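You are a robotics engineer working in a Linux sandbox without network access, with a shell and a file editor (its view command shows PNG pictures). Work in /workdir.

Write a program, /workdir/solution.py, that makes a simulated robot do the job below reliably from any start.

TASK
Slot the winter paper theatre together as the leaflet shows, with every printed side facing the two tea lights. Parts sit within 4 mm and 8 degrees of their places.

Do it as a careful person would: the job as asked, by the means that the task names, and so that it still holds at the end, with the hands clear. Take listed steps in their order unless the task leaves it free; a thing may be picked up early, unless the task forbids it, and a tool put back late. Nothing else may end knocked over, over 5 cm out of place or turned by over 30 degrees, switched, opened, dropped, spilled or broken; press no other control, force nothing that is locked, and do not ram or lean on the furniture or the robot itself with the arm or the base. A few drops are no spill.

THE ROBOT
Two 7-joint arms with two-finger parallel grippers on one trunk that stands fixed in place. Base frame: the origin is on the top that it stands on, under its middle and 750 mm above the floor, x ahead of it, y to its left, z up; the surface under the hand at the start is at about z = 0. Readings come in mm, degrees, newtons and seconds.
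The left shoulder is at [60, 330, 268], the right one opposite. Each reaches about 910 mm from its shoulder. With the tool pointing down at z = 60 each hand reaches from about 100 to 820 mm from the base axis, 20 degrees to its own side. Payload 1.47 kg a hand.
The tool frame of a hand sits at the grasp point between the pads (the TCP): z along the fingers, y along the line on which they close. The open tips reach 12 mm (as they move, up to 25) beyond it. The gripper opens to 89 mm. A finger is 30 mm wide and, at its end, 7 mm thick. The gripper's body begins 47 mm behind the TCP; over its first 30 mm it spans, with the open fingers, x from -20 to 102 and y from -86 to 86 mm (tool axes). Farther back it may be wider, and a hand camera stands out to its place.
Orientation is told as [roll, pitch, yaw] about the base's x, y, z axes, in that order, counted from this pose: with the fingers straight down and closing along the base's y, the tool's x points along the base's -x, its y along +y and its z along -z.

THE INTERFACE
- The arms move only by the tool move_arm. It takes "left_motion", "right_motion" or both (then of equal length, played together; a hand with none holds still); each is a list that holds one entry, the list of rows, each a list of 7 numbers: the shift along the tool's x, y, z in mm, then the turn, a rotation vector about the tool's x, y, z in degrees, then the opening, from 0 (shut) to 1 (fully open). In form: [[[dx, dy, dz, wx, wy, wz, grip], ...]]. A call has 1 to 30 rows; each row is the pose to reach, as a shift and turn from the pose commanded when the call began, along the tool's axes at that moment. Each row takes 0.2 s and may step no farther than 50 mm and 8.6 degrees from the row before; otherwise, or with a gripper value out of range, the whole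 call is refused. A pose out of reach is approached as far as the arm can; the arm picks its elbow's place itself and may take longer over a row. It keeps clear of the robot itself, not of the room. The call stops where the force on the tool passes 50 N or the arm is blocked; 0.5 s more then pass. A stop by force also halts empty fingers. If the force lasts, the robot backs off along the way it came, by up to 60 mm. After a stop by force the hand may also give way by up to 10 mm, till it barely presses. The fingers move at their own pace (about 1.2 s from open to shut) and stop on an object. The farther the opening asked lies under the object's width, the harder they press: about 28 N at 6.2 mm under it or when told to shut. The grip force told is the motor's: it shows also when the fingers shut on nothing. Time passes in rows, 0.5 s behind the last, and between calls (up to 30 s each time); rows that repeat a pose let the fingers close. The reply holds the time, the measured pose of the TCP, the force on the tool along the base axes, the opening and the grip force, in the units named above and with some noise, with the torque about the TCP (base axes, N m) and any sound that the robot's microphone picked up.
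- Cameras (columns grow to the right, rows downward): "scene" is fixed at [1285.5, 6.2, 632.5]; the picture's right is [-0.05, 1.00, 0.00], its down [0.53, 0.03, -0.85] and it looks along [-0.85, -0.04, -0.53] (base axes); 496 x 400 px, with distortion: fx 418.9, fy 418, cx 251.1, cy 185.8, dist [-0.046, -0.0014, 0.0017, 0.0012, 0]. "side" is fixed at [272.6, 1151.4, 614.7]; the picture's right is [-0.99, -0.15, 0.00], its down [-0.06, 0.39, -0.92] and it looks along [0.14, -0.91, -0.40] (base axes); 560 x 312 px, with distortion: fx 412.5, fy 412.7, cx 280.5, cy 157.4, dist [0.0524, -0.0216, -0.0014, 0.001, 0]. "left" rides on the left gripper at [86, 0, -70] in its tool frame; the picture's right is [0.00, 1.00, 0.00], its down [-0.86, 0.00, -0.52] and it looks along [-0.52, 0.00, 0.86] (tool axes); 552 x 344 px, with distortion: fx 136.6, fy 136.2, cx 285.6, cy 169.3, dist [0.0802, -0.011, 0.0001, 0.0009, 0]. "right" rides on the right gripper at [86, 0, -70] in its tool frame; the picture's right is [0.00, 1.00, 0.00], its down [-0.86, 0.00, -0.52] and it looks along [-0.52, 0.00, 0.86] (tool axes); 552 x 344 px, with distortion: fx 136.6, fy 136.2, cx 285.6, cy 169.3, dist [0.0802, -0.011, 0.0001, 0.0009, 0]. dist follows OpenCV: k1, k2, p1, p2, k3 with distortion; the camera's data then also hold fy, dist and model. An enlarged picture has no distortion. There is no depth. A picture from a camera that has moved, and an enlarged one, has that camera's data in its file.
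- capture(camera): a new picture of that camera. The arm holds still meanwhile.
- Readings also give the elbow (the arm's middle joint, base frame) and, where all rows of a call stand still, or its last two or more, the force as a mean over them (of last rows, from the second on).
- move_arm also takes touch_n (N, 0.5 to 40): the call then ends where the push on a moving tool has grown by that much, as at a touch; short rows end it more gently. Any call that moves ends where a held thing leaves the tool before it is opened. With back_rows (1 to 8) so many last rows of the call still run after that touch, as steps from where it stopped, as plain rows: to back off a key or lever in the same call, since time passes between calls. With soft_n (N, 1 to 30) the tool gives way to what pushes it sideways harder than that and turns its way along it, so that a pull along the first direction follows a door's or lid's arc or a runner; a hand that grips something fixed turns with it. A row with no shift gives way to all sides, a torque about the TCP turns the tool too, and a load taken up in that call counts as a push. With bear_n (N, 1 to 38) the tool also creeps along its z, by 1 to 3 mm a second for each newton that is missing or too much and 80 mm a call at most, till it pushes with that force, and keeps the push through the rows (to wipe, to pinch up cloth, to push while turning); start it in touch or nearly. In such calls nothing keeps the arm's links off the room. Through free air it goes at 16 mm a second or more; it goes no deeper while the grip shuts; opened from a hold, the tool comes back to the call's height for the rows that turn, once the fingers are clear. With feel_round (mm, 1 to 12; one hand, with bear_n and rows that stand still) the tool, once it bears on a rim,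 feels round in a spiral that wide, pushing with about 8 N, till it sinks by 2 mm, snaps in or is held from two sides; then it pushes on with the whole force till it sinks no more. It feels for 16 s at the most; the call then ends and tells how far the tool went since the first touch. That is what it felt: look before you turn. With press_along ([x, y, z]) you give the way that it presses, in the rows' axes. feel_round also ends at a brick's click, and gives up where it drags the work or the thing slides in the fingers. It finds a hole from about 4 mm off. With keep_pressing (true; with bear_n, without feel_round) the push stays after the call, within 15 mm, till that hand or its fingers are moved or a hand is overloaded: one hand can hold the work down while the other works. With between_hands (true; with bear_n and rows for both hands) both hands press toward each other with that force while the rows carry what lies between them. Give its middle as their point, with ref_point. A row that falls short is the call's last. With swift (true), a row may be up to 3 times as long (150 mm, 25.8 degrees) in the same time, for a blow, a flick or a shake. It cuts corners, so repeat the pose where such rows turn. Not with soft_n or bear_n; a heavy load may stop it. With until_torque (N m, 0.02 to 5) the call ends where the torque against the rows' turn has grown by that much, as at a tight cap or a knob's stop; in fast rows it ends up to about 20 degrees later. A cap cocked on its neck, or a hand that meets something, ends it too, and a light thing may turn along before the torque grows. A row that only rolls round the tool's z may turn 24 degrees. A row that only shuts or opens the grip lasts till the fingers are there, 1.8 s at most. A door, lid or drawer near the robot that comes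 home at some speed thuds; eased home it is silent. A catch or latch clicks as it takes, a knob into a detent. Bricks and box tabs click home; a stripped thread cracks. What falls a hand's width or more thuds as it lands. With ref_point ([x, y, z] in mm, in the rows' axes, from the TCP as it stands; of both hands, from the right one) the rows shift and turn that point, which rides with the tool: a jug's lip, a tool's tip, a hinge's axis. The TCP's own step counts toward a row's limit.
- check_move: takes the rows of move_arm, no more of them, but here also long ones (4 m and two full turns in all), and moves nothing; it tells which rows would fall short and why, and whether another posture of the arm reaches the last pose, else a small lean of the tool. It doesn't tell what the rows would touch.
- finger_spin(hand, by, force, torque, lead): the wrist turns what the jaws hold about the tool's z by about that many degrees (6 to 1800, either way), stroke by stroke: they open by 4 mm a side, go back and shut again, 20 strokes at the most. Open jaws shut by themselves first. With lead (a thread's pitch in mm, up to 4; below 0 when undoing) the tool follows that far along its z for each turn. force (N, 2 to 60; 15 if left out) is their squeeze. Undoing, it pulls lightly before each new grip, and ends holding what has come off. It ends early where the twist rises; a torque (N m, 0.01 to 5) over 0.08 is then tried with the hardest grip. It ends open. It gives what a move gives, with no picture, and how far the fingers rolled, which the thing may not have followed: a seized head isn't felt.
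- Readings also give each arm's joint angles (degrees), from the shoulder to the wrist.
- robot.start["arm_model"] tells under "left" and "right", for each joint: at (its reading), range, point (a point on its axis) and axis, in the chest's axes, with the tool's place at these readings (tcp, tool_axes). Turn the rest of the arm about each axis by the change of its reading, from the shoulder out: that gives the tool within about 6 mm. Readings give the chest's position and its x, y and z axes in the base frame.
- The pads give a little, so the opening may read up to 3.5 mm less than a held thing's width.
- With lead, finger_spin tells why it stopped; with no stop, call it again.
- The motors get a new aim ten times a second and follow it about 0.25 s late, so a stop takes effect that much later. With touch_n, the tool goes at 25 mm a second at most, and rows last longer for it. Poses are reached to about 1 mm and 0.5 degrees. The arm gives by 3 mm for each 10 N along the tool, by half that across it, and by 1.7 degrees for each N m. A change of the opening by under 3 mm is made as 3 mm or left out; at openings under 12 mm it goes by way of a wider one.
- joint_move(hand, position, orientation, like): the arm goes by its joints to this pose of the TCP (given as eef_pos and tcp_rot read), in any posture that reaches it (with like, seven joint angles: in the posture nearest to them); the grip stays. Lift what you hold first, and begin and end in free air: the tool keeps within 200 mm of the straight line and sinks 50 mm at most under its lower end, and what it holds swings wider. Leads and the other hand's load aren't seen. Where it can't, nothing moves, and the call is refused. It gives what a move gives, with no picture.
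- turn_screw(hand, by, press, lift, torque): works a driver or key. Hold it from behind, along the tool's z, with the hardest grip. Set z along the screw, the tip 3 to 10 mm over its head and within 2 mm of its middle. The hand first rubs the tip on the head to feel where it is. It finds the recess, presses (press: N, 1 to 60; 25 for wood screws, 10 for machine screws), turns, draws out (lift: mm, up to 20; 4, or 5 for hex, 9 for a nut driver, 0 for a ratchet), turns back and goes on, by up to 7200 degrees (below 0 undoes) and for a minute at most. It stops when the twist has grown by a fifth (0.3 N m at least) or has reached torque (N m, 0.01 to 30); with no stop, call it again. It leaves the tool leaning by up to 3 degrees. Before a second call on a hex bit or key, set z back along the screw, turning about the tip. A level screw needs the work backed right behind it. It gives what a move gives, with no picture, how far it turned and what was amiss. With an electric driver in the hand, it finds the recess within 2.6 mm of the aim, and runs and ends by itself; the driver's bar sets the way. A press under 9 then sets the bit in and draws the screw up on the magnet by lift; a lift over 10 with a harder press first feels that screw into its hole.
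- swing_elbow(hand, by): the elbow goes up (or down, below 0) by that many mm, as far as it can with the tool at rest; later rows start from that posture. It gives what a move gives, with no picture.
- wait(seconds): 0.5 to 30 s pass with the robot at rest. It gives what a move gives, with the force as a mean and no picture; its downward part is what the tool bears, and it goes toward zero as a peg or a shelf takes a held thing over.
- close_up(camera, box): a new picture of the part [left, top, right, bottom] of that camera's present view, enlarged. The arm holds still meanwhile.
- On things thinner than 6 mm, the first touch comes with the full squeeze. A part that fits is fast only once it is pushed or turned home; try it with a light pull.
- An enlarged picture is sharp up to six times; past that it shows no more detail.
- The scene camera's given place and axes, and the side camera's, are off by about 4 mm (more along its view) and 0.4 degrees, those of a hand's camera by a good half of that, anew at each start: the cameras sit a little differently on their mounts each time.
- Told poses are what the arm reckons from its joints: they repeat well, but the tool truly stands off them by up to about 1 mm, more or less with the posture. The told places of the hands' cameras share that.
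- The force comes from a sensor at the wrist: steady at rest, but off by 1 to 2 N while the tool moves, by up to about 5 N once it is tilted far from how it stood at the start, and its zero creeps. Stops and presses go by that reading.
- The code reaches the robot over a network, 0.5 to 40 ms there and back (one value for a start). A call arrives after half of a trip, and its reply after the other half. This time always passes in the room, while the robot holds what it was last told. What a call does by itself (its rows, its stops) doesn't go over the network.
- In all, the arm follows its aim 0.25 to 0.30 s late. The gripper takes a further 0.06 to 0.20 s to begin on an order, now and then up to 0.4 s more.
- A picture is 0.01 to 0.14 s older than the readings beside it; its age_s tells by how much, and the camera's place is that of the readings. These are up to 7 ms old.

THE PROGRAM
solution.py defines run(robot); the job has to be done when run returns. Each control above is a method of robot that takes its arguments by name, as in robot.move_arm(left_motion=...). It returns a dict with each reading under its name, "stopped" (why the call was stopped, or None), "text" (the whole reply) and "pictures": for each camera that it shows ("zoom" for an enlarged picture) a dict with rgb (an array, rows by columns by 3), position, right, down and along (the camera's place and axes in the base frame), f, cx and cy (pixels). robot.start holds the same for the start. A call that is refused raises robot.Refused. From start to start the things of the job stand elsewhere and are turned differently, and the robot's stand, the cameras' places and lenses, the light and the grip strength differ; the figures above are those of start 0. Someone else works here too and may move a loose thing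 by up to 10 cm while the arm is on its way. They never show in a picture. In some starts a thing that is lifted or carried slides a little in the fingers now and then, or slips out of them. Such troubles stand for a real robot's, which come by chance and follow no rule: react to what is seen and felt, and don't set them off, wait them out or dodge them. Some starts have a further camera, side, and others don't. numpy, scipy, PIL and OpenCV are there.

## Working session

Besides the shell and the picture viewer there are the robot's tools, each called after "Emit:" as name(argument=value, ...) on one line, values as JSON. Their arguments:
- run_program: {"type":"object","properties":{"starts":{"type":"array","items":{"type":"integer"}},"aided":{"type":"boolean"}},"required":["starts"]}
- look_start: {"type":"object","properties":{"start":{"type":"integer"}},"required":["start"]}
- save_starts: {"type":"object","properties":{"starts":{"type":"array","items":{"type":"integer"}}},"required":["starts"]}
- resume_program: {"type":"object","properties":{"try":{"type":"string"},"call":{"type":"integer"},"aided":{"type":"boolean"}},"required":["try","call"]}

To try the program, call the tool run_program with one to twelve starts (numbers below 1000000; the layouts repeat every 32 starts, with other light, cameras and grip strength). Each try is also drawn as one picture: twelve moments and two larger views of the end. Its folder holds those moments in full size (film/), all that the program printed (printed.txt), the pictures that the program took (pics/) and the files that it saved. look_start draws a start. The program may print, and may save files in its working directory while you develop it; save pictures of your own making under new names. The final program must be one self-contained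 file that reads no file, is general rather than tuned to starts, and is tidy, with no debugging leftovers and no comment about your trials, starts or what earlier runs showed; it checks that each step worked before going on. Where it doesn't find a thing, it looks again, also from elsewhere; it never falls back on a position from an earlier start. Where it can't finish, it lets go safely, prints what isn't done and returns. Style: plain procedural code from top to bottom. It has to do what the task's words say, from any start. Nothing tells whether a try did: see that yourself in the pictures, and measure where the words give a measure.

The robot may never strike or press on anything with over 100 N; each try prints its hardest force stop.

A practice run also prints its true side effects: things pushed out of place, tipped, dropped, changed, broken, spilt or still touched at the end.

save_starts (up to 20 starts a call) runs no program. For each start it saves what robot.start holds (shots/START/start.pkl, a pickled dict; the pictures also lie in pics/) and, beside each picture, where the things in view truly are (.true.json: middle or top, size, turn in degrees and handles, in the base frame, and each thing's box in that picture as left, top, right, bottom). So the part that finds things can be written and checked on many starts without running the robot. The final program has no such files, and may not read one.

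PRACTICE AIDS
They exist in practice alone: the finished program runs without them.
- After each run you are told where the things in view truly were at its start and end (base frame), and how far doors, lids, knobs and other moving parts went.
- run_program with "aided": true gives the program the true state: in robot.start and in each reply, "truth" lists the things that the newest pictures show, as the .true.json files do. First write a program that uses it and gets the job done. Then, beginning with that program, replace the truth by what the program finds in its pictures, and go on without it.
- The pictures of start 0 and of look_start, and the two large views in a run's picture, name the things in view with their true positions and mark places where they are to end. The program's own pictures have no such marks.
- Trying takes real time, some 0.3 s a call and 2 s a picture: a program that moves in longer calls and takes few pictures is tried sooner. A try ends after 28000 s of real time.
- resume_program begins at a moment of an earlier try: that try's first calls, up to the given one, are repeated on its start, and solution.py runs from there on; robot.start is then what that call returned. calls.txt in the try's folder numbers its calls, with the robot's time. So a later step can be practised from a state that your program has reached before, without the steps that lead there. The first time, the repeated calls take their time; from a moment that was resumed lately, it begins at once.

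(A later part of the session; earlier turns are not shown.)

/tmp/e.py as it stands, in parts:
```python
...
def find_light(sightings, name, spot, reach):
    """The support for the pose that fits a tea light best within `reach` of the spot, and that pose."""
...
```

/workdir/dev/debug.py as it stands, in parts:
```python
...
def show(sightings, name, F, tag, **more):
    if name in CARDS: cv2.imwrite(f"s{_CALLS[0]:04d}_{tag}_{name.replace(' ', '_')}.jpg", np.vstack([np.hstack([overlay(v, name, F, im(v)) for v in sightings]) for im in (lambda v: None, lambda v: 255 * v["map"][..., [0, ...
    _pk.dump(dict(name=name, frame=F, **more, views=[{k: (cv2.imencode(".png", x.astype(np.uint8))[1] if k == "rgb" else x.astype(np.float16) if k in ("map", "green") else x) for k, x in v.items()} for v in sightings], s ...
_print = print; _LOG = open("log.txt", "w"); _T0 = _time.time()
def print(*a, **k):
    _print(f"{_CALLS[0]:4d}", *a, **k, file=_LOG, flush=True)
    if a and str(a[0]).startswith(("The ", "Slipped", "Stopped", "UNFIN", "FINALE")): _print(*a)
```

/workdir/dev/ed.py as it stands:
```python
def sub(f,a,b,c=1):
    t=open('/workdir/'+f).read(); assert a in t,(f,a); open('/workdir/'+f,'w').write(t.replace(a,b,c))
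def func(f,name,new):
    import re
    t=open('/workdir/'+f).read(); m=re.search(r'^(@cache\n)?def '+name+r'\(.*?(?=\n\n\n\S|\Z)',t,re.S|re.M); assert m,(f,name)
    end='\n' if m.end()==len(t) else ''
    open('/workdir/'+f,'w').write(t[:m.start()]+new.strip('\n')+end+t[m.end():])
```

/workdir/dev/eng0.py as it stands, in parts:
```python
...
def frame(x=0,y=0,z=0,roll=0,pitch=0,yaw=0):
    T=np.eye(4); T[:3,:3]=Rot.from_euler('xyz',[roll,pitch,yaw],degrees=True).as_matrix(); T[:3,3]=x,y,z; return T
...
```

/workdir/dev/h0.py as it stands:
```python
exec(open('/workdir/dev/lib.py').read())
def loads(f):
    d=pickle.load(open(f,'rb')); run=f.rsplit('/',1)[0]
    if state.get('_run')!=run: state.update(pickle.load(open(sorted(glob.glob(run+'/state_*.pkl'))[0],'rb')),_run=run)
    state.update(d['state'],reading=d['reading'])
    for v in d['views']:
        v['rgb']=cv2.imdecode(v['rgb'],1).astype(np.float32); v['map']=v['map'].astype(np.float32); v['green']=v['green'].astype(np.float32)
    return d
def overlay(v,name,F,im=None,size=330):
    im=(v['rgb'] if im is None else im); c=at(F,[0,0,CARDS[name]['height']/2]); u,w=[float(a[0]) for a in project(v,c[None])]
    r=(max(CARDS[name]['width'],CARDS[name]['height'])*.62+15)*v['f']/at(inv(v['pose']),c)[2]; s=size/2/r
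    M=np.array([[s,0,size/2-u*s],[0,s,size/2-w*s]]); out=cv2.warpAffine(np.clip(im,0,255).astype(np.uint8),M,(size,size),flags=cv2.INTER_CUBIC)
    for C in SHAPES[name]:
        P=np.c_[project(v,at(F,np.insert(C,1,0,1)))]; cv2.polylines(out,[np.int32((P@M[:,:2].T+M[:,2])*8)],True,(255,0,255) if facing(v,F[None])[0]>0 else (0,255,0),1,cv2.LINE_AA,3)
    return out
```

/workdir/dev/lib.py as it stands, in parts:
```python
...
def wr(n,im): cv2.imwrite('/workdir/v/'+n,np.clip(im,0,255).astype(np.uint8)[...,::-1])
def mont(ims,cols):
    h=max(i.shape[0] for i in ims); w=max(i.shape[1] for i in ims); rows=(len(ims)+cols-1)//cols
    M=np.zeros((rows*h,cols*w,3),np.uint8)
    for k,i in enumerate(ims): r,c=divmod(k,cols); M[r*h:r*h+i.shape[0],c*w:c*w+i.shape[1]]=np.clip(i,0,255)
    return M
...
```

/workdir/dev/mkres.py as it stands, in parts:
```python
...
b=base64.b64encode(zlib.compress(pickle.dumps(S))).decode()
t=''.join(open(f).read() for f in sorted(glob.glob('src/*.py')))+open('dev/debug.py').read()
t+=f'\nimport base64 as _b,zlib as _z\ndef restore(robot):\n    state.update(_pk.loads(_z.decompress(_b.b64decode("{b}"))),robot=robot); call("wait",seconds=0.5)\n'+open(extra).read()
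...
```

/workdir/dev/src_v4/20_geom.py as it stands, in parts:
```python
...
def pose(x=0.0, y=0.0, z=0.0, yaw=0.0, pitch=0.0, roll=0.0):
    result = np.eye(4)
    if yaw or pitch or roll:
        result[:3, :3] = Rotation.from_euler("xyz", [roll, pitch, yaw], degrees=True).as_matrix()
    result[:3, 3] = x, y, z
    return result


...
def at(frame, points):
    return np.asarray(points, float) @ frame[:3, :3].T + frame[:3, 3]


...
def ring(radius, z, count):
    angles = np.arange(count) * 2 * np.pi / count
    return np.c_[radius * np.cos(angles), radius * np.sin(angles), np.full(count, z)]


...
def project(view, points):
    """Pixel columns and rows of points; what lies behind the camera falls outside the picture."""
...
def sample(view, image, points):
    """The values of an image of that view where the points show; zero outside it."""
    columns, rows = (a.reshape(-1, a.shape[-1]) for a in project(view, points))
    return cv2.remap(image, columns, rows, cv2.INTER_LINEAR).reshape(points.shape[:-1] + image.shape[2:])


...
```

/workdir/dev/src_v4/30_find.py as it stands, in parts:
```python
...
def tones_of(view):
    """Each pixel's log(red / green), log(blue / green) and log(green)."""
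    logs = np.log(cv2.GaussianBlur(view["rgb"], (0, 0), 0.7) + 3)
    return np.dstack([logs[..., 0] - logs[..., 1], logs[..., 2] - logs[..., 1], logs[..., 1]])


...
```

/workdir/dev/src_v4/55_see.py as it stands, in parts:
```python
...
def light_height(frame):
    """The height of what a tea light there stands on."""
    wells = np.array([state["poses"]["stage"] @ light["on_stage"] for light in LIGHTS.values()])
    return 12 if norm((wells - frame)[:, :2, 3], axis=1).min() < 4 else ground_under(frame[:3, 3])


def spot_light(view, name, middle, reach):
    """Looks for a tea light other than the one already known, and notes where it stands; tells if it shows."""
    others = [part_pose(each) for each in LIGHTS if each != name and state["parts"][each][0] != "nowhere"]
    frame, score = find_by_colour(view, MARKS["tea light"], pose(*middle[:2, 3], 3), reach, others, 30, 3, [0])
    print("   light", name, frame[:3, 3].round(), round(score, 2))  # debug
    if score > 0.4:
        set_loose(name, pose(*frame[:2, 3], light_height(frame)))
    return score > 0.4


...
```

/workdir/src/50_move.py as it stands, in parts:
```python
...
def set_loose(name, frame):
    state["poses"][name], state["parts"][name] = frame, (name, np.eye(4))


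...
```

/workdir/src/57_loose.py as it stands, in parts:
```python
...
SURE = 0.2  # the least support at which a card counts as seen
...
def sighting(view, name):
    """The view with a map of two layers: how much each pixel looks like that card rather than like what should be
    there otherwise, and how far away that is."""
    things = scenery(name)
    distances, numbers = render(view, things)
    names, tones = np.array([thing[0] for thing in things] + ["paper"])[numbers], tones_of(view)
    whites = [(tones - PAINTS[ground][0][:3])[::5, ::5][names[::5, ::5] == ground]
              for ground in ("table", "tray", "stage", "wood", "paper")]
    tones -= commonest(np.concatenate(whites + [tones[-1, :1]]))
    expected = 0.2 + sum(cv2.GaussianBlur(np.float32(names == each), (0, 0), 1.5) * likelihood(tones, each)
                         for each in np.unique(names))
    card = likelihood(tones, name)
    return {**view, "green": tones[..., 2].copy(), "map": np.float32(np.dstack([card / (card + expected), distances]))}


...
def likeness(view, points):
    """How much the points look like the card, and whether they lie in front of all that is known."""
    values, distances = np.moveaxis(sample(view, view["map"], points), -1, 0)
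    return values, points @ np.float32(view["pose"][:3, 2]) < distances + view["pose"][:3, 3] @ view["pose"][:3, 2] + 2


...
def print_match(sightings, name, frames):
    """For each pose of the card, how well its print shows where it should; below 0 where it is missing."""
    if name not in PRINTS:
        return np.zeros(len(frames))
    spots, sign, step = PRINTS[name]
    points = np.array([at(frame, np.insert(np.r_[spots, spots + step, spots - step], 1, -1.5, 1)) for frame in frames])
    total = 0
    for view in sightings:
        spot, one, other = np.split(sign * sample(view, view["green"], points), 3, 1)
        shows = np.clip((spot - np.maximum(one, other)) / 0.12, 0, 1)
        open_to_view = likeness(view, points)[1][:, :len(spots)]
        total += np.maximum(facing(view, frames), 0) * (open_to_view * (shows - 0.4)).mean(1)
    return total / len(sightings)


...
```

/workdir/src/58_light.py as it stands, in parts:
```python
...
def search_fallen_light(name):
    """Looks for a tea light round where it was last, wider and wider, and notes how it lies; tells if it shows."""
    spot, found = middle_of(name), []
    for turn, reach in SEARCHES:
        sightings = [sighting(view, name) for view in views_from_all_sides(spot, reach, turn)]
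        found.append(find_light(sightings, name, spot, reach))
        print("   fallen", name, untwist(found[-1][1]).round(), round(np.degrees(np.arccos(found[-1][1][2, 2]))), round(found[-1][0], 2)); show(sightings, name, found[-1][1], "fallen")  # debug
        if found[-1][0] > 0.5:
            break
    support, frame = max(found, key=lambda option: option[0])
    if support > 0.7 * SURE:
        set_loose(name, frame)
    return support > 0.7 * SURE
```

```bash
cd /workdir; cut -c1-220 runs/040_start3/log.txt | grep -v "measure stage\|leans" | head -150; ls runs/040_start3 | head -100 | tr '\n' ' '
```

```text
   1 first tea light left merit 17 grasp [ -0. -12.  35.  16. -16.  89.]
   8    measure first tea light [ 0.93 -0.45 -0.39] 0.83 48
  10    measure first tea light [-0.18 -0.05  0.02] 0.81 48
  13    gripped [-0.3  0.1 -0.   0.1 -0.1  0.1] 35.2 10.3
  16    [ lifted [ 0.5 -0.5 -0.6] yaw -168 tilt 0 ] w 35.2 call 16
  18 INJECT first tea light [479. 389.  75.]
  20 Slipped out of the fingers: the first tea light.
  24    light first tea light [468. 385.   3.] 0.2
  27    light first tea light [473. 385.   3.] 0.25
  30    light first tea light [469. 385.   3.] 0.2
  33    light first tea light [467. 384.   3.] 0.2
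  36    light first tea light [470. 385.   3.] 0.21
  39    light first tea light [471. 384.   3.] 0.2
  42    light first tea light [493.  88.   3.] 0.35
  47    light first tea light [512.  92.   3.] 0.42
  47 first tea light right merit 28 grasp [ -0. -12.  35.  16. -16.  89.]
  54    measure first tea light [ 5.24 11.04  0.  ] 0.04 48
  72    fallen first tea light [512. 160.  19.  82.  89. -53.] 114 0.06
  90    fallen first tea light [ 332.  133.   19.   80.   20. -132.] 62 0.09
 108    fallen first tea light [ 490.  379.   24. -116.   19.  118.] 89 0.67
 108    stand up first tea light 10.0 75.0 84.0 figure rack
 113    gripped 36.0
 121    measure figure rack [ 0.2  -1.11 -0.43  0.11] z 0.39 0.96 153 153
 123    measure figure rack [-0.2  -0.04  0.18  0.03] z 0.57 0.96 153 153
 125    [ near [-4.   0.7  5.2] yaw -149 tilt 23 ] w 36.0 call 125
 126    lowered [-0.3 -0.3  0.3  0.2  0.   0.3] short -0.4 [-0.6, -0.6, 0.1]
 128    [ placed [-2.8  0.4 -0.1] yaw -150 tilt 0 ] w 46.4 call 128
 132    measure figure rack [ 0.11  0.34 -0.   -0.02] z 0.56 0.96 149 149
 133    measure first tea light [2.08 2.34 0.02] 0.89 48
 133    NOT IN PLACE first tea light
 136    light first tea light [518. 248.   3.] 0.73
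 136 first tea light right merit 28 grasp [ -0. -12.  35.  16. -16.  89.]
 143    measure first tea light [-1.32  1.19 -0.03] 0.83 48
 145    measure first tea light [-0.03 -0.15  0.  ] 0.69 48
 148    gripped [ 0.3 -0.6 -0.4  0.  -0.   0.1] 35.5 10.7
 151    [ lifted [ 1.3 -1.4 -0.3] yaw 88 tilt 0 ] w 35.5 call 151
 153 INJECT first tea light [509. 210. 132.]
 155 Slipped out of the fingers: the first tea light.
 171    fallen first tea light [473. 202.  35. -14.  94.  13.] 95 0.74
 171    stand up first tea light 10.0 60.0 84.0 figure rack
 176    gripped 36.0
 181    measure figure rack [ 0.01 -0.21  0.03  0.03] z 0.59 0.96 154 154
 183    measure figure rack [-0.29 -0.21 -0.02 -0.  ] z 0.57 0.95 153 153
 185    [ near [-4.4  0.5  8.9] yaw -151 tilt 3 ] w 36.0 call 185
 186    lowered [-2.9 -0.3  1.6  0.   0.1  0.3] short -3.3 [-0.8, -0.1, 1.1]
 188    [ placed [-4.3  0.6 -0.1] yaw -150 tilt 0 ] w 46.4 call 188
 192    measure figure rack [0.16 0.2  0.06 0.02] z 0.63 0.96 152 152
 193    measure first tea light [2.45 3.5  0.01] 0.78 48
 193    NOT IN PLACE first tea light
 196    light first tea light [518. 249.   3.] 0.69
 196 first tea light right merit 28 grasp [ -0. -12.  35.  16. -16.  89.]
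 203    measure first tea light [-0.92  1.52 -0.03] 0.85 48
 205    measure first tea light [-0.28  0.33  0.  ] 0.7 48
 208    gripped [ 0.1  0.4 -0.1 -0.2  0.2  0.2] 35.5 8.9
 211    [ lifted [ 1.5 -1.4 -1. ] yaw 89 tilt 0 ] w 35.5 call 211
 211    deliver first tea light right stage [-62. -70.] [[22.]]
 212    refused it found no way there; nothing moved
 221    [ near [ 0.7  0.7 -0.9] yaw 89 tilt 0 ] w 35.5 call 221
 223    bore 2.2
 223    lowered [-0.6  1.  -2.1  0.1 -0.3  0.2] short 2.2 [-3.4, -0.1, 3.1]
 225    [ placed [0.4 1.3 0.1] yaw 88 tilt 0 ] w 45.6 call 225
 230    measure first tea light [-0.58  0.49 -0.04] 0.83 48
 230 second tea light left merit 25 grasp [ -0. -12.  35.  16. -16.  89.]
 237    measure second tea light [ 0.07  0.71 -0.58] 0.83 48
 239    measure second tea light [-0.13  0.27 -0.01] 0.83 48
 242    gripped [-0.3 -0.6 -0.1 -0.3  0.1  0.2] 35.2 9.7
 245    [ lifted [-0.9  0.5 -0.2] yaw -46 tilt 0 ] w 35.2 call 245
 247 INJECT second tea light [600. 214.  95.]
 249 Slipped out of the fingers: the second tea light.
 253    light second tea light [634. 214.   3.] 0.67
 253 second tea light left merit 25 grasp [ -0. -12.  35.  16. -16.  89.]
 257    measure second tea light [ 0.97  1.85 -0.01] 0.87 48
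 259    measure second tea light [ 0.15 -0.21  0.01] 0.8 48
 262    gripped [ 0.5 -0.3 -0.5 -0.2 -0.   0.3] 35.2 10.3
 265    [ lifted [-0.9  0.2 -0.5] yaw -158 tilt 0 ] w 35.2 call 265
 267 INJECT second tea light [620. 143. 141.]
 269 Slipped out of the fingers: the second tea light.
 282    fallen second tea light [621. 160.  11.  -9.  94.   8.] 94 0.3
 294    fallen second tea light [638. 170.  21. 105.  89. -52.] 127 0.24
 308    fallen second tea light [645. 168.  20. 143.  24. -89.] 116 0.25
 308    stand up second tea light -112.0 90.0 -7.0 stage
 308 UNFINISHED the second tea light lies where no hand can take it
 309 FINALE t 1556.7 calls 309 seen 14 worst 1.4 odd {} ['the second tea light lies where no hand can take it']
calls.txt film film.png fit0008.jpg fit0010.jpg fit0054.jpg fit0121.jpg fit0123.jpg fit0132.jpg fit0133.jpg fit0143.jpg fit0145.jpg fit0181.jpg fit0183.jpg fit0192.jpg fit0193.jpg fit0203.jpg fit0205.jpg fit0216.jpg fit0219.jpg fit0229.jpg fit0230.jpg fit0237.jpg fit0239.jpg fit0257.jpg fit0259.jpg log.txt pics printed.txt s0072_fallen_first_tea_light.pkl s0090_fallen_first_tea_light.pkl s0108_fallen_first_tea_light.pkl s0171_fallen_first_tea_light.pkl s0282_fallen_second_tea_light.pkl s0294_fallen_second_tea_light.pkl s0308_fallen_second_tea_light.pkl solution.py v0008_l_first_tea_light.pkl v0010_l_first_tea_light.pkl v0016_first_tea_light_scene_lifted.pkl v0054_l_first_tea_light.pkl v0121_m_figure_rack.pkl v0123_m_figure_rack.pkl v0125_first_tea_light_scene_near.pkl v0132_m_figure_rack.pkl v0133_l_first_tea_light.pkl v0143_l_first_tea_light.pkl v0145_l_first_tea_light.pkl v0151_first_tea_light_scene_lifted.pkl v0181_m_figure_rack.pkl v0183_m_figure_rack.pkl v0185_first_tea_light_scene_near.pkl v0192_m_figure_rack.pkl v0193_l_first_tea_light.pkl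 v0203_l_first_tea_light.pkl v0205_l_first_tea_light.pkl v0211_first_tea_light_scene_lifted.pkl v0216_m_stage.pkl v0219_m_stage.pkl v0221_first_tea_light_scene_near.pkl v0229_m_stage.pkl v0230_l_first_tea_light.pkl v0237_l_second_tea_light.pkl v0239_l_second_tea_light.pkl v0245_second_tea_light_scene_lifted.pkl v0257_l_second_tea_light.pkl v0259_l_second_tea_light.pkl v0265_second_tea_light_scene_lifted.pkl 
```

View /workdir/runs/040_start3/film.png

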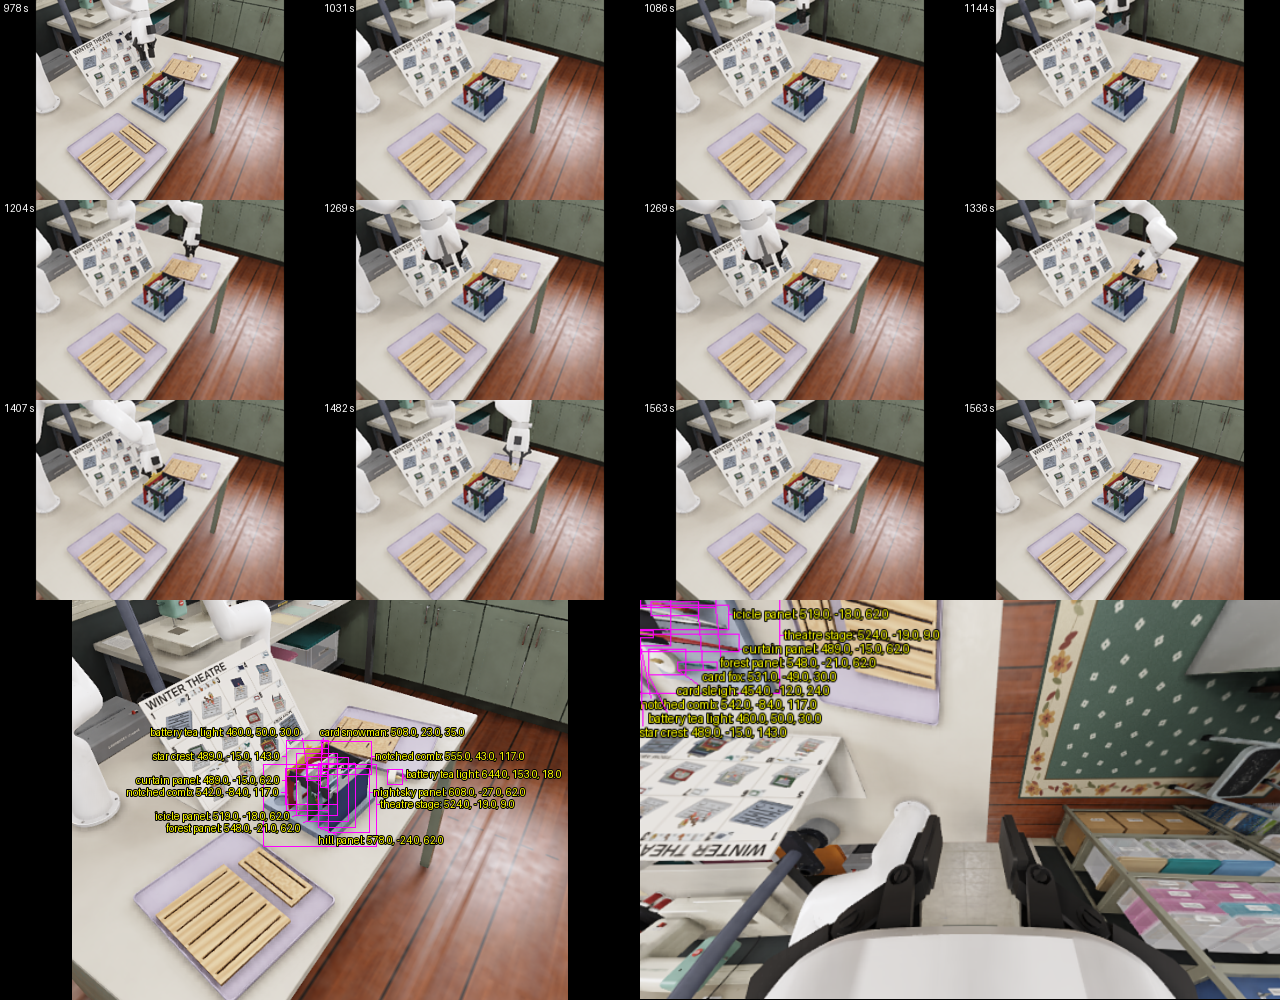

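```bash
cd /workdir && cat dev/n2.py dev/n3.py; python - <<'E'
import pickle,glob
for f in sorted(glob.glob('runs/040_start3/s0*.pkl')):
    d=pickle.load(open(f,'rb')); print(f,[(t['centre'],t['tilt'],t['yaw']) for t in d['truth'] if 'light' in t['name']], d['frame'][:3,3].round(), len(d['views']))
E
```

```text
exec(open('/workdir/dev/h0.py').read())
seen=set()
for f in sorted(glob.glob('/workdir/runs/0[23]*/s*found*.pkl'))[::-1]:
    run=f.rsplit('/',1)[0]
    if run in seen or not glob.glob(run+'/state_*.pkl'): continue
    d=loads(f); T=[t for t in d['truth'] or [] if 'light' in t['name']]
    if state['parts']['first tea light'][0]=='stage' or not T: continue
    spot=d['frame'][:3,3]; L=[part_pose(n)[:3,3] for n in LIGHTS]
    if min(norm((l-spot)[:2]) for l in L)>170: continue
    seen.add(run); set_loose(d['name'],d['frame'])
    old={n:part_pose(n) for n in LIGHTS}
    for n in LIGHTS: note_lost(n)
    out=[]; t0=time.time()
    for n in LIGHTS:
        S=[sighting(v,n) for v in d['views']]
        s,F=find_light(S,n,spot,200); set_loose(n,F)
        c=at(F,[0,0,17.5]); t=min(T,key=lambda t:norm(c-t['centre']))
        out.append(f"{(c-t['centre']).round()} tilt {np.degrees(np.arccos(F[2,2])):.0f} s {s:.2f} d {norm((c-spot)[:2]):.0f}")
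    print(run[-11:],' | '.join(out),f'{time.time()-t0:.0f}s')
exec(open('/workdir/dev/h0.py').read())
def crop(v,c,im):
    u,w=[float(a[0]) for a in project(v,np.array(c,float)[None])]; r=50*v['f']/at(inv(v['pose']),c)[2]; s=75/r
    return cv2.warpAffine(np.clip(im,0,255).astype(np.uint8),np.array([[s,0,75-u*s],[0,s,75-w*s]]),(150,150),flags=cv2.INTER_CUBIC)
if __name__=='__main__':
  ims=[]
  for run in sys.argv[1:]:
    f=sorted(glob.glob(f'/workdir/runs/{run}/s*found*.pkl'))[-1]; d=loads(f); set_loose(d['name'],d['frame'])
    for n in LIGHTS: note_lost(n)
    S=[sighting(v,n) for v in d['views']]
    for t in [t for t in d['truth'] if 'light' in t['name']]:
        ims+=[crop(v,t['centre'],v['rgb']) for v in S]+[crop(v,t['centre'],255*v['map'][...,[0,0,0]]) for v in S]
  wr('a.png',mont(ims,8))
runs/040_start3/s0072_fallen_first_tea_light.pkl [([476.0, 383.0, 23.0], 92, -105.0), ([627.0, 269.0, 23.0], 0, 154.0)] [512. 160.  19.] 4
runs/040_start3/s0090_fallen_first_tea_light.pkl [([476.0, 383.0, 23.0], 92, -105.0), ([627.0, 269.0, 23.0], 0, 154.0)] [332. 133.  19.] 4
runs/040_start3/s0108_fallen_first_tea_light.pkl [([476.0, 383.0, 23.0], 92, -105.0), ([627.0, 269.0, 23.0], 0, 154.0)] [490. 379.  24.] 4
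runs/040_start3/s0171_fallen_first_tea_light.pkl [([490.0, 208.0, 31.0], 92, 112.0), ([627.0, 269.0, 23.0], 0, 154.0)] [473. 202.  35.] 4
runs/040_start3/s0282_fallen_second_tea_light.pkl [([460.0, 50.0, 30.0], 0, -27.0), ([644.0, 153.0, 18.0], 92, 112.0)] [621. 160.  11.] 4
runs/040_start3/s0294_fallen_second_tea_light.pkl [([460.0, 50.0, 30.0], 0, -27.0), ([644.0, 153.0, 18.0], 92, 112.0)] [638. 170.  21.] 4
runs/040_start3/s0308_fallen_second_tea_light.pkl [([460.0, 50.0, 30.0], 0, -27.0), ([644.0, 153.0, 18.0], 92, 112.0)] [645. 168.  20.] 4
```

```bash
cd /workdir && cp runs/036_start3/state_first_tea_light.pkl runs/040_start3/ && cat dev/h0.py && cat > dev/n4.py <<'E'
exec(open('/workdir/dev/n3.py').read().split("if __name__")[0])
def crop(v,c,im,F=None):
    u,w=[float(a[0]) for a in project(v,np.array(c,float)[None])]; r=50*v['f']/at(inv(v['pose']),c)[2]; s=80/r
    M=np.array([[s,0,80-u*s],[0,s,80-w*s]])
    out=cv2.warpAffine(np.clip(im,0,255).astype(np.uint8),M,(160,160),flags=cv2.INTER_CUBIC)
    if F is not None:
        for P in (ring(18.5,0,24),ring(18.5,18,24),np.array([[0,0,18],[0,0,35.]])):
            Q=np.c_[project(v,at(F,P))]; cv2.polylines(out,[np.int32((Q@M[:,:2].T+M[:,2])*8)],True,(255,0,255),1,cv2.LINE_AA,3)
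    return out
if __name__=='__main__':
  ims=[]
  for f in sys.argv[1:]:
    d=loads(glob.glob(f'/workdir/runs/{f}*.pkl')[0]); S=d['views']; c=at(d['frame'],[0,0,9])
    t=min([t for t in d['truth'] if 'light' in t['name']],key=lambda t:norm(c-t['centre']))
    ims+=[crop(v,t['centre'],v['rgb']) for v in S]+[crop(v,t['centre'],255*v['map'][...,[0,0,0]],d['frame']) for v in S]
  wr('a.png',mont(ims,8))
E
python dev/n4.py 040_start3/s0108 040_start3/s0171 040_start3/s0282 040_start3/s0294 040_start3/s0308
```

```text
exec(open('/workdir/dev/lib.py').read())
def loads(f):
    d=pickle.load(open(f,'rb')); run=f.rsplit('/',1)[0]
    if state.get('_run')!=run: state.update(pickle.load(open(sorted(glob.glob(run+'/state_*.pkl'))[0],'rb')),_run=run)
    state.update(d['state'],reading=d['reading'])
    for v in d['views']:
        v['rgb']=cv2.imdecode(v['rgb'],1).astype(np.float32); v['map']=v['map'].astype(np.float32); v['green']=v['green'].astype(np.float32)
    return d
def overlay(v,name,F,im=None,size=330):
    im=(v['rgb'] if im is None else im); c=at(F,[0,0,CARDS[name]['height']/2]); u,w=[float(a[0]) for a in project(v,c[None])]
    r=(max(CARDS[name]['width'],CARDS[name]['height'])*.62+15)*v['f']/at(inv(v['pose']),c)[2]; s=size/2/r
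    M=np.array([[s,0,size/2-u*s],[0,s,size/2-w*s]]); out=cv2.warpAffine(np.clip(im,0,255).astype(np.uint8),M,(size,size),flags=cv2.INTER_CUBIC)
    for C in SHAPES[name]:
        P=np.c_[project(v,at(F,np.insert(C,1,0,1)))]; cv2.polylines(out,[np.int32((P@M[:,:2].T+M[:,2])*8)],True,(255,0,255) if facing(v,F[None])[0]>0 else (0,255,0),1,cv2.LINE_AA,3)
    return out
```

View /workdir/v/a.png

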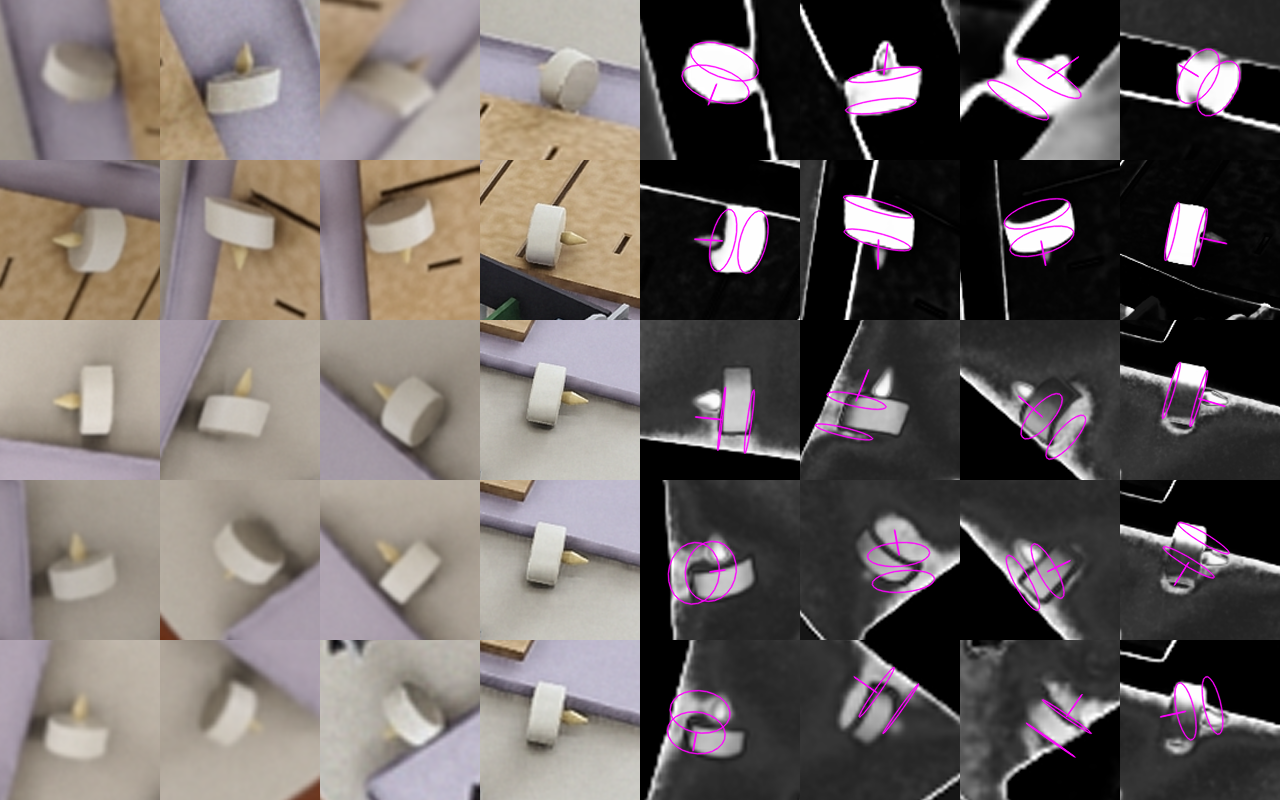

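```bash
cd /workdir && cat > dev/n5.py <<'E'
exec(open('/workdir/dev/n4.py').read().split("if __name__")[0])
import itertools
W=[float(a) for a in sys.argv[1:4]]
def light_match(sightings, rows, width):
    middles = np.float32(rows[:, None, :3])
    flames = np.float32(Rotation.from_euler("yz", rows[:, :2:-1], degrees=True).apply([0, 0, 1])[:, None])
    total = 0
    for view in sightings:
        outward = np.cross(middles - np.float32(view["pose"][:3, 3]), np.float32(ring(1, 0, 18) @ view["pose"][:3, :3].T))
        outward /= norm(outward, axis=2, keepdims=True)
        along = (outward * flames).sum(2, keepdims=True)
        rim = 9 * np.clip(4 * along, -1, 1) * flames + 18.5 * (outward - along * flames) / np.sqrt(np.maximum(1 - along ** 2, 0.06))
        inner, open_to_view = likeness(view, middles + rim - width * outward)
        outer, core = (likeness(view, middles + each)[0] for each in (rim + width * outward, rim / 2))
        step = np.abs(sample(view, view["green"], middles + rim - width * outward) - sample(view, view["green"], middles + rim + width * outward))
        tone = sample(view, view["warm"], middles + 16 * flames + np.concatenate([0*outward[:, :1], 9 * outward[:, ::3]],1))
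        flame = np.clip((tone[:, 0] - np.median(tone[:, 1:],1)) / 0.15, 0, 1)
        total += (open_to_view * ((inner + core) / 2 * (1.3 - outer) - 0.3 - 0.3 * outer + W[0]*(np.minimum(step/W[2],1)-0.5))).mean(1) + W[1]*flame
    return total / len(sightings)
ims=[]
for f in sorted(glob.glob('/workdir/runs/040_start3/s0*fallen*.pkl')):
    d=loads(f); S=d['views']
    for v in S: v['warm']=-tones_of(v)[...,1].copy()
    spot={'s0072':([512,92,20],130),'s0090':([512,92,20],200),'s0108':([512,92,20],320),'s0171':([509,210,20],130),'s0282':([620,143,20],130),'s0294':([620,143,20],200),'s0308':([620,143,20],320)}[f.split('/')[-1][:5]]
    t0=time.time(); s,F=find_light(S,d['name'],np.array(spot[0],float),spot[1]); c=at(F,[0,0,17.5])
    t=min([t for t in d['truth'] if 'light' in t['name']],key=lambda t:norm(c-t['centre']))
    print(f[-34:-20],(c-t['centre']).round(),f"tilt {np.degrees(np.arccos(F[2,2])):.0f} s {s:.2f} {time.time()-t0:.0f}s")
E
python dev/n5.py 0 0 0.1; python dev/n5.py 0.4 0.3 0.08;  python dev/n5.py 0 0.4 0.08
```

```text
Traceback (most recent call last):
  File "/workdir/dev/n5.py", line 1, in <module>
    exec(open('/workdir/dev/n4.py').read().split("if __name__")[0])
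    ~~~~^^^^^^^^^^^^^^^^^^^^^^^^^^^^^^^^^^^^^^^^^^^^^^^^^^^^^^^^^^^
  File "<string>", line 1
    exec(open('/workdir/dev/n3.py').read().split("
                                                 ^
SyntaxError: unterminated string literal (detected at line 1)
Traceback (most recent call last):
  File "/workdir/dev/n5.py", line 1, in <module>
    exec(open('/workdir/dev/n4.py').read().split("if __name__")[0])
    ~~~~^^^^^^^^^^^^^^^^^^^^^^^^^^^^^^^^^^^^^^^^^^^^^^^^^^^^^^^^^^^
  File "<string>", line 1
    exec(open('/workdir/dev/n3.py').read().split("
                                                 ^
SyntaxError: unterminated string literal (detected at line 1)
Traceback (most recent call last):
  File "/workdir/dev/n5.py", line 1, in <module>
    exec(open('/workdir/dev/n4.py').read().split("if __name__")[0])
    ~~~~^^^^^^^^^^^^^^^^^^^^^^^^^^^^^^^^^^^^^^^^^^^^^^^^^^^^^^^^^^^
  File "<string>", line 1
    exec(open('/workdir/dev/n3.py').read().split("
                                                 ^
SyntaxError: unterminated string literal (detected at line 1)
```

```bash
cd /workdir && sed -i "1s#.*#exec(open('/workdir/dev/h0.py').read())#" dev/n5.py && (python dev/n5.py 0 0 0.1 > /tmp/a1 & python dev/n5.py 0.4 0.3 0.08 > /tmp/a2; wait;  python dev/n5.py 0 0.4 0.08 > /tmp/a3 &  python dev/n5.py 0.8 0.4 0.12 > /tmp/a4; wait; for i in 1 2 3 4; do cat /tmp/a$i; echo; done)
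```

```text
3/s0072_fallen [-108. -106.   -9.] tilt 73 s 0.07 1s
3/s0090_fallen [-164. -256.   -6.] tilt 92 s 0.07 1s
3/s0108_fallen [14. -4.  1.] tilt 91 s 0.62 3s
3/s0171_fallen [-1. -0.  2.] tilt 95 s 0.72 1s
/s0282_fallen_ [-5. 11. -8.] tilt 95 s 0.28 1s
/s0294_fallen_ [-9.  4. -8.] tilt 126 s 0.22 2s
/s0308_fallen_ [ 1. 15.  2.] tilt 65 s 0.22 3s

3/s0072_fallen [ -84. -248.    4.] tilt 95 s 0.34 1s
3/s0090_fallen [-156. -248.   -3.] tilt 69 s 0.36 1s
3/s0108_fallen [-2.  2.  1.] tilt 88 s 0.89 3s
3/s0171_fallen [-1. -1.  3.] tilt 94 s 1.12 1s
/s0282_fallen_ [-1.  1.  2.] tilt 92 s 0.60 1s
/s0294_fallen_ [-5. -1. -0.] tilt 102 s 0.57 2s
/s0308_fallen_ [-4. -0.  1.] tilt 103 s 0.49 3s

3/s0072_fallen [ -88. -284.    6.] tilt 116 s 0.37 1s
3/s0090_fallen [-160. -243.   -5.] tilt 0 s 0.40 1s
3/s0108_fallen [-2.  2.  1.] tilt 89 s 0.84 3s
3/s0171_fallen [-1. -1.  3.] tilt 94 s 1.01 1s
/s0282_fallen_ [-1. -2.  3.] tilt 98 s 0.57 1s
/s0294_fallen_ [-5. -1.  1.] tilt 100 s 0.46 1s
/s0308_fallen_ [0. 7. 1.] tilt 63 s 0.41 3s

3/s0072_fallen [ -83. -244.    7.] tilt 120 s 0.51 1s
3/s0090_fallen [-156. -248.   -3.] tilt 69 s 0.50 2s
3/s0108_fallen [-2.  2.  1.] tilt 87 s 1.01 3s
3/s0171_fallen [-1. -1.  3.] tilt 94 s 1.36 1s
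/s0282_fallen_ [-1.  1.  1.] tilt 92 s 0.87 1s
/s0294_fallen_ [-4. -1. -0.] tilt 103 s 0.78 1s
/s0308_fallen_ [-2.  1.  1.] tilt 91 s 0.68 3s
```

```bash
cd /workdir && cat dev/ed.py && python - <<'E'
exec(open('dev/ed.py').read())
func('src/58_light.py','light_match','''def light_match(sightings, rows, width):
    """For each row (the middle of a tea light's body, and the bearing and tilt of its flame), how well it shows: by
    the body's colour, by a step in brightness along its silhouette, and by the yellow of the flame."""
    middles = np.float32(rows[:, None, :3])
    flames = np.float32(Rotation.from_euler("yz", rows[:, :2:-1], degrees=True).apply([0, 0, 1])[:, None])
    total = 0
    for view in sightings:
        camera = np.float32(view["pose"])
        outward = np.cross(middles - camera[:3, 3], np.float32(ring(1, 0, 18)) @ camera[:3, :3].T)
        outward /= norm(outward, axis=2, keepdims=True)
        along = (outward * flames).sum(2, keepdims=True)
        across = (outward - along * flames) / np.sqrt(np.maximum(1 - along ** 2, 0.06))
        rim = 9 * np.clip(4 * along, -1, 1) * flames + 18.5 * across
        sides = [middles + rim + side * width * outward for side in (-1, 1)]
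        (inner, open_to_view), (outer, _), (core, _) = (likeness(view, each) for each in (*sides, middles + rim / 2))
        body = (inner + core) / 2 * (1.3 - outer) - 0.3 - 0.3 * outer
        step = np.abs(np.subtract(*(sample(view, view["tones"], each)[..., 2] for each in sides)))
        flame, beside = (sample(view, view["tones"], middles + 16 * flames + each)[..., 1]
                         for each in (0, 9 * outward[:, ::3]))
        total += (open_to_view * (body + np.minimum(step / 0.15, 0.8) - 0.4)).mean(1)
        total += np.clip((np.median(beside, 1) - flame[:, 0]) / 0.38, 0, 0.4)
    return total / len(sightings)
''')
sub('src/58_light.py','if found[-1][0] > 0.5:','if found[-1][0] > 0.75:')
s=open('src/58_light.py').read().replace('support > 0.7 * SURE','support > 0.55'); open('src/58_light.py','w').write(s)
s=open('src/57_loose.py').read().replace('"green": tones[..., 2].copy()','"tones": tones').replace('sample(view, view["green"], points)','sample(view, view["tones"], points)[..., 2]'); open('src/57_loose.py','w').write(s)
s=open('dev/debug.py').read().replace('("map", "green")','("map", "tones")'); open('dev/debug.py','w').write(s)
s=open('dev/h0.py').read().replace("v['green']=v['green'].astype(np.float32)","v['tones']=tones_of(v)"); open('dev/h0.py','w').write(s)
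s=open('dev/n5.py').read(); a=s.index('W=['); b=s.index('ims=[]'); s=s[:a]+s[b:]; s=s.replace("    for v in S: v['warm']=-tones_of(v)[...,1].copy()\n",""); open('dev/n5.py','w').write(s)
E
grep -n "green" src/5*.py src/6*.py; python dev/n5.py > /tmp/a1 & python dev/n2.py; wait; cat /tmp/a1
```

```text
def sub(f,a,b,c=1):
    t=open('/workdir/'+f).read(); assert a in t,(f,a); open('/workdir/'+f,'w').write(t.replace(a,b,c))
def func(f,name,new):
    import re
    t=open('/workdir/'+f).read(); m=re.search(r'^(@cache\n)?def '+name+r'\(.*?(?=\n\n\n\S|\Z)',t,re.S|re.M); assert m,(f,name)
    end='\n' if m.end()==len(t) else ''
    open('/workdir/'+f,'w').write(t[:m.start()]+new.strip('\n')+end+t[m.end():])
/036_start7 [ 0. -0. -1.] tilt 0 s 1.40 d 170 | [ 0. -0.  0.] tilt 0 s 1.27 d 188 7s
036_start37 [1. 1. 0.] tilt 0 s 1.69 d 74 | [51. 27. 11.] tilt 122 s 0.59 d 175 7s
036_start19 [ 1.  1. -0.] tilt 0 s 1.76 d 121 | [ 1.  0. -1.] tilt 0 s 1.73 d 95 7s
036_start16 [-1. -5.  2.] tilt 0 s 0.56 d 146 | [-186. -213.    4.] tilt 133 s 0.55 d 133 7s
036_start13 [ 0.  1. -1.] tilt 0 s 1.28 d 267 | [ 0. -2. -1.] tilt 0 s 0.92 d 95 7s
/030_start6 [ 1. -2.  1.] tilt 0 s 1.60 d 121 | [-0. -2.  0.] tilt 0 s 1.56 d 186 8s
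/030_start5 [-1.  0.  1.] tilt 0 s 1.24 d 154 | [-1. -2.  0.] tilt 0 s 0.88 d 127 7s
/028_start9 [ 1.  1. -0.] tilt 0 s 1.47 d 247 | [ 4. -2.  1.] tilt 0 s 0.58 d 130 7s
028_start17 [ 1.  0. -0.] tilt 0 s 1.71 d 76 | [ 0. -0.  1.] tilt 0 s 0.90 d 169 7s
/026_start8 [-1.  1.  1.] tilt 0 s 1.38 d 140 | [-1.  1.  2.] tilt 0 s 0.85 d 193 7s
/026_start0 [0. 0. 1.] tilt 0 s 1.68 d 140 | [ 147. -187.   15.] tilt 66 s 0.43 d 137 7s
/025_start0 [-0.  0.  0.] tilt 0 s 1.69 d 113 | [   6. -145.   -8.] tilt 134 s 0.52 d 63 7s
3/s0072_fallen [ -83. -245.    7.] tilt 122 s 0.51 1s
3/s0090_fallen [-156. -248.   -3.] tilt 69 s 0.50 1s
3/s0108_fallen [-2.  2.  1.] tilt 88 s 1.01 3s
3/s0171_fallen [-1. -1.  3.] tilt 94 s 1.36 1s
/s0282_fallen_ [-1.  1.  1.] tilt 90 s 0.87 1s
/s0294_fallen_ [-4. -1. -0.] tilt 103 s 0.78 1s
/s0308_fallen_ [-2.  1.  1.] tilt 91 s 0.67 3s
```

```bash
cd /workdir && python - <<'E'
exec(open('dev/ed.py').read())
s=open('src/58_light.py').read().replace('support > 0.55','support > 0.6'); open('src/58_light.py','w').write(s)
sub('src/55_see.py','''    if score > 0.4:
        set_loose(name, pose(*frame[:2, 3], light_height(frame)))
    return score > 0.4''','''    if score > 0.5:
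        set_loose(name, pose(*frame[:2, 3], light_height(frame)))
    return score > 0.5''')
E
./build.sh
```

```text
2225 solution.py
```

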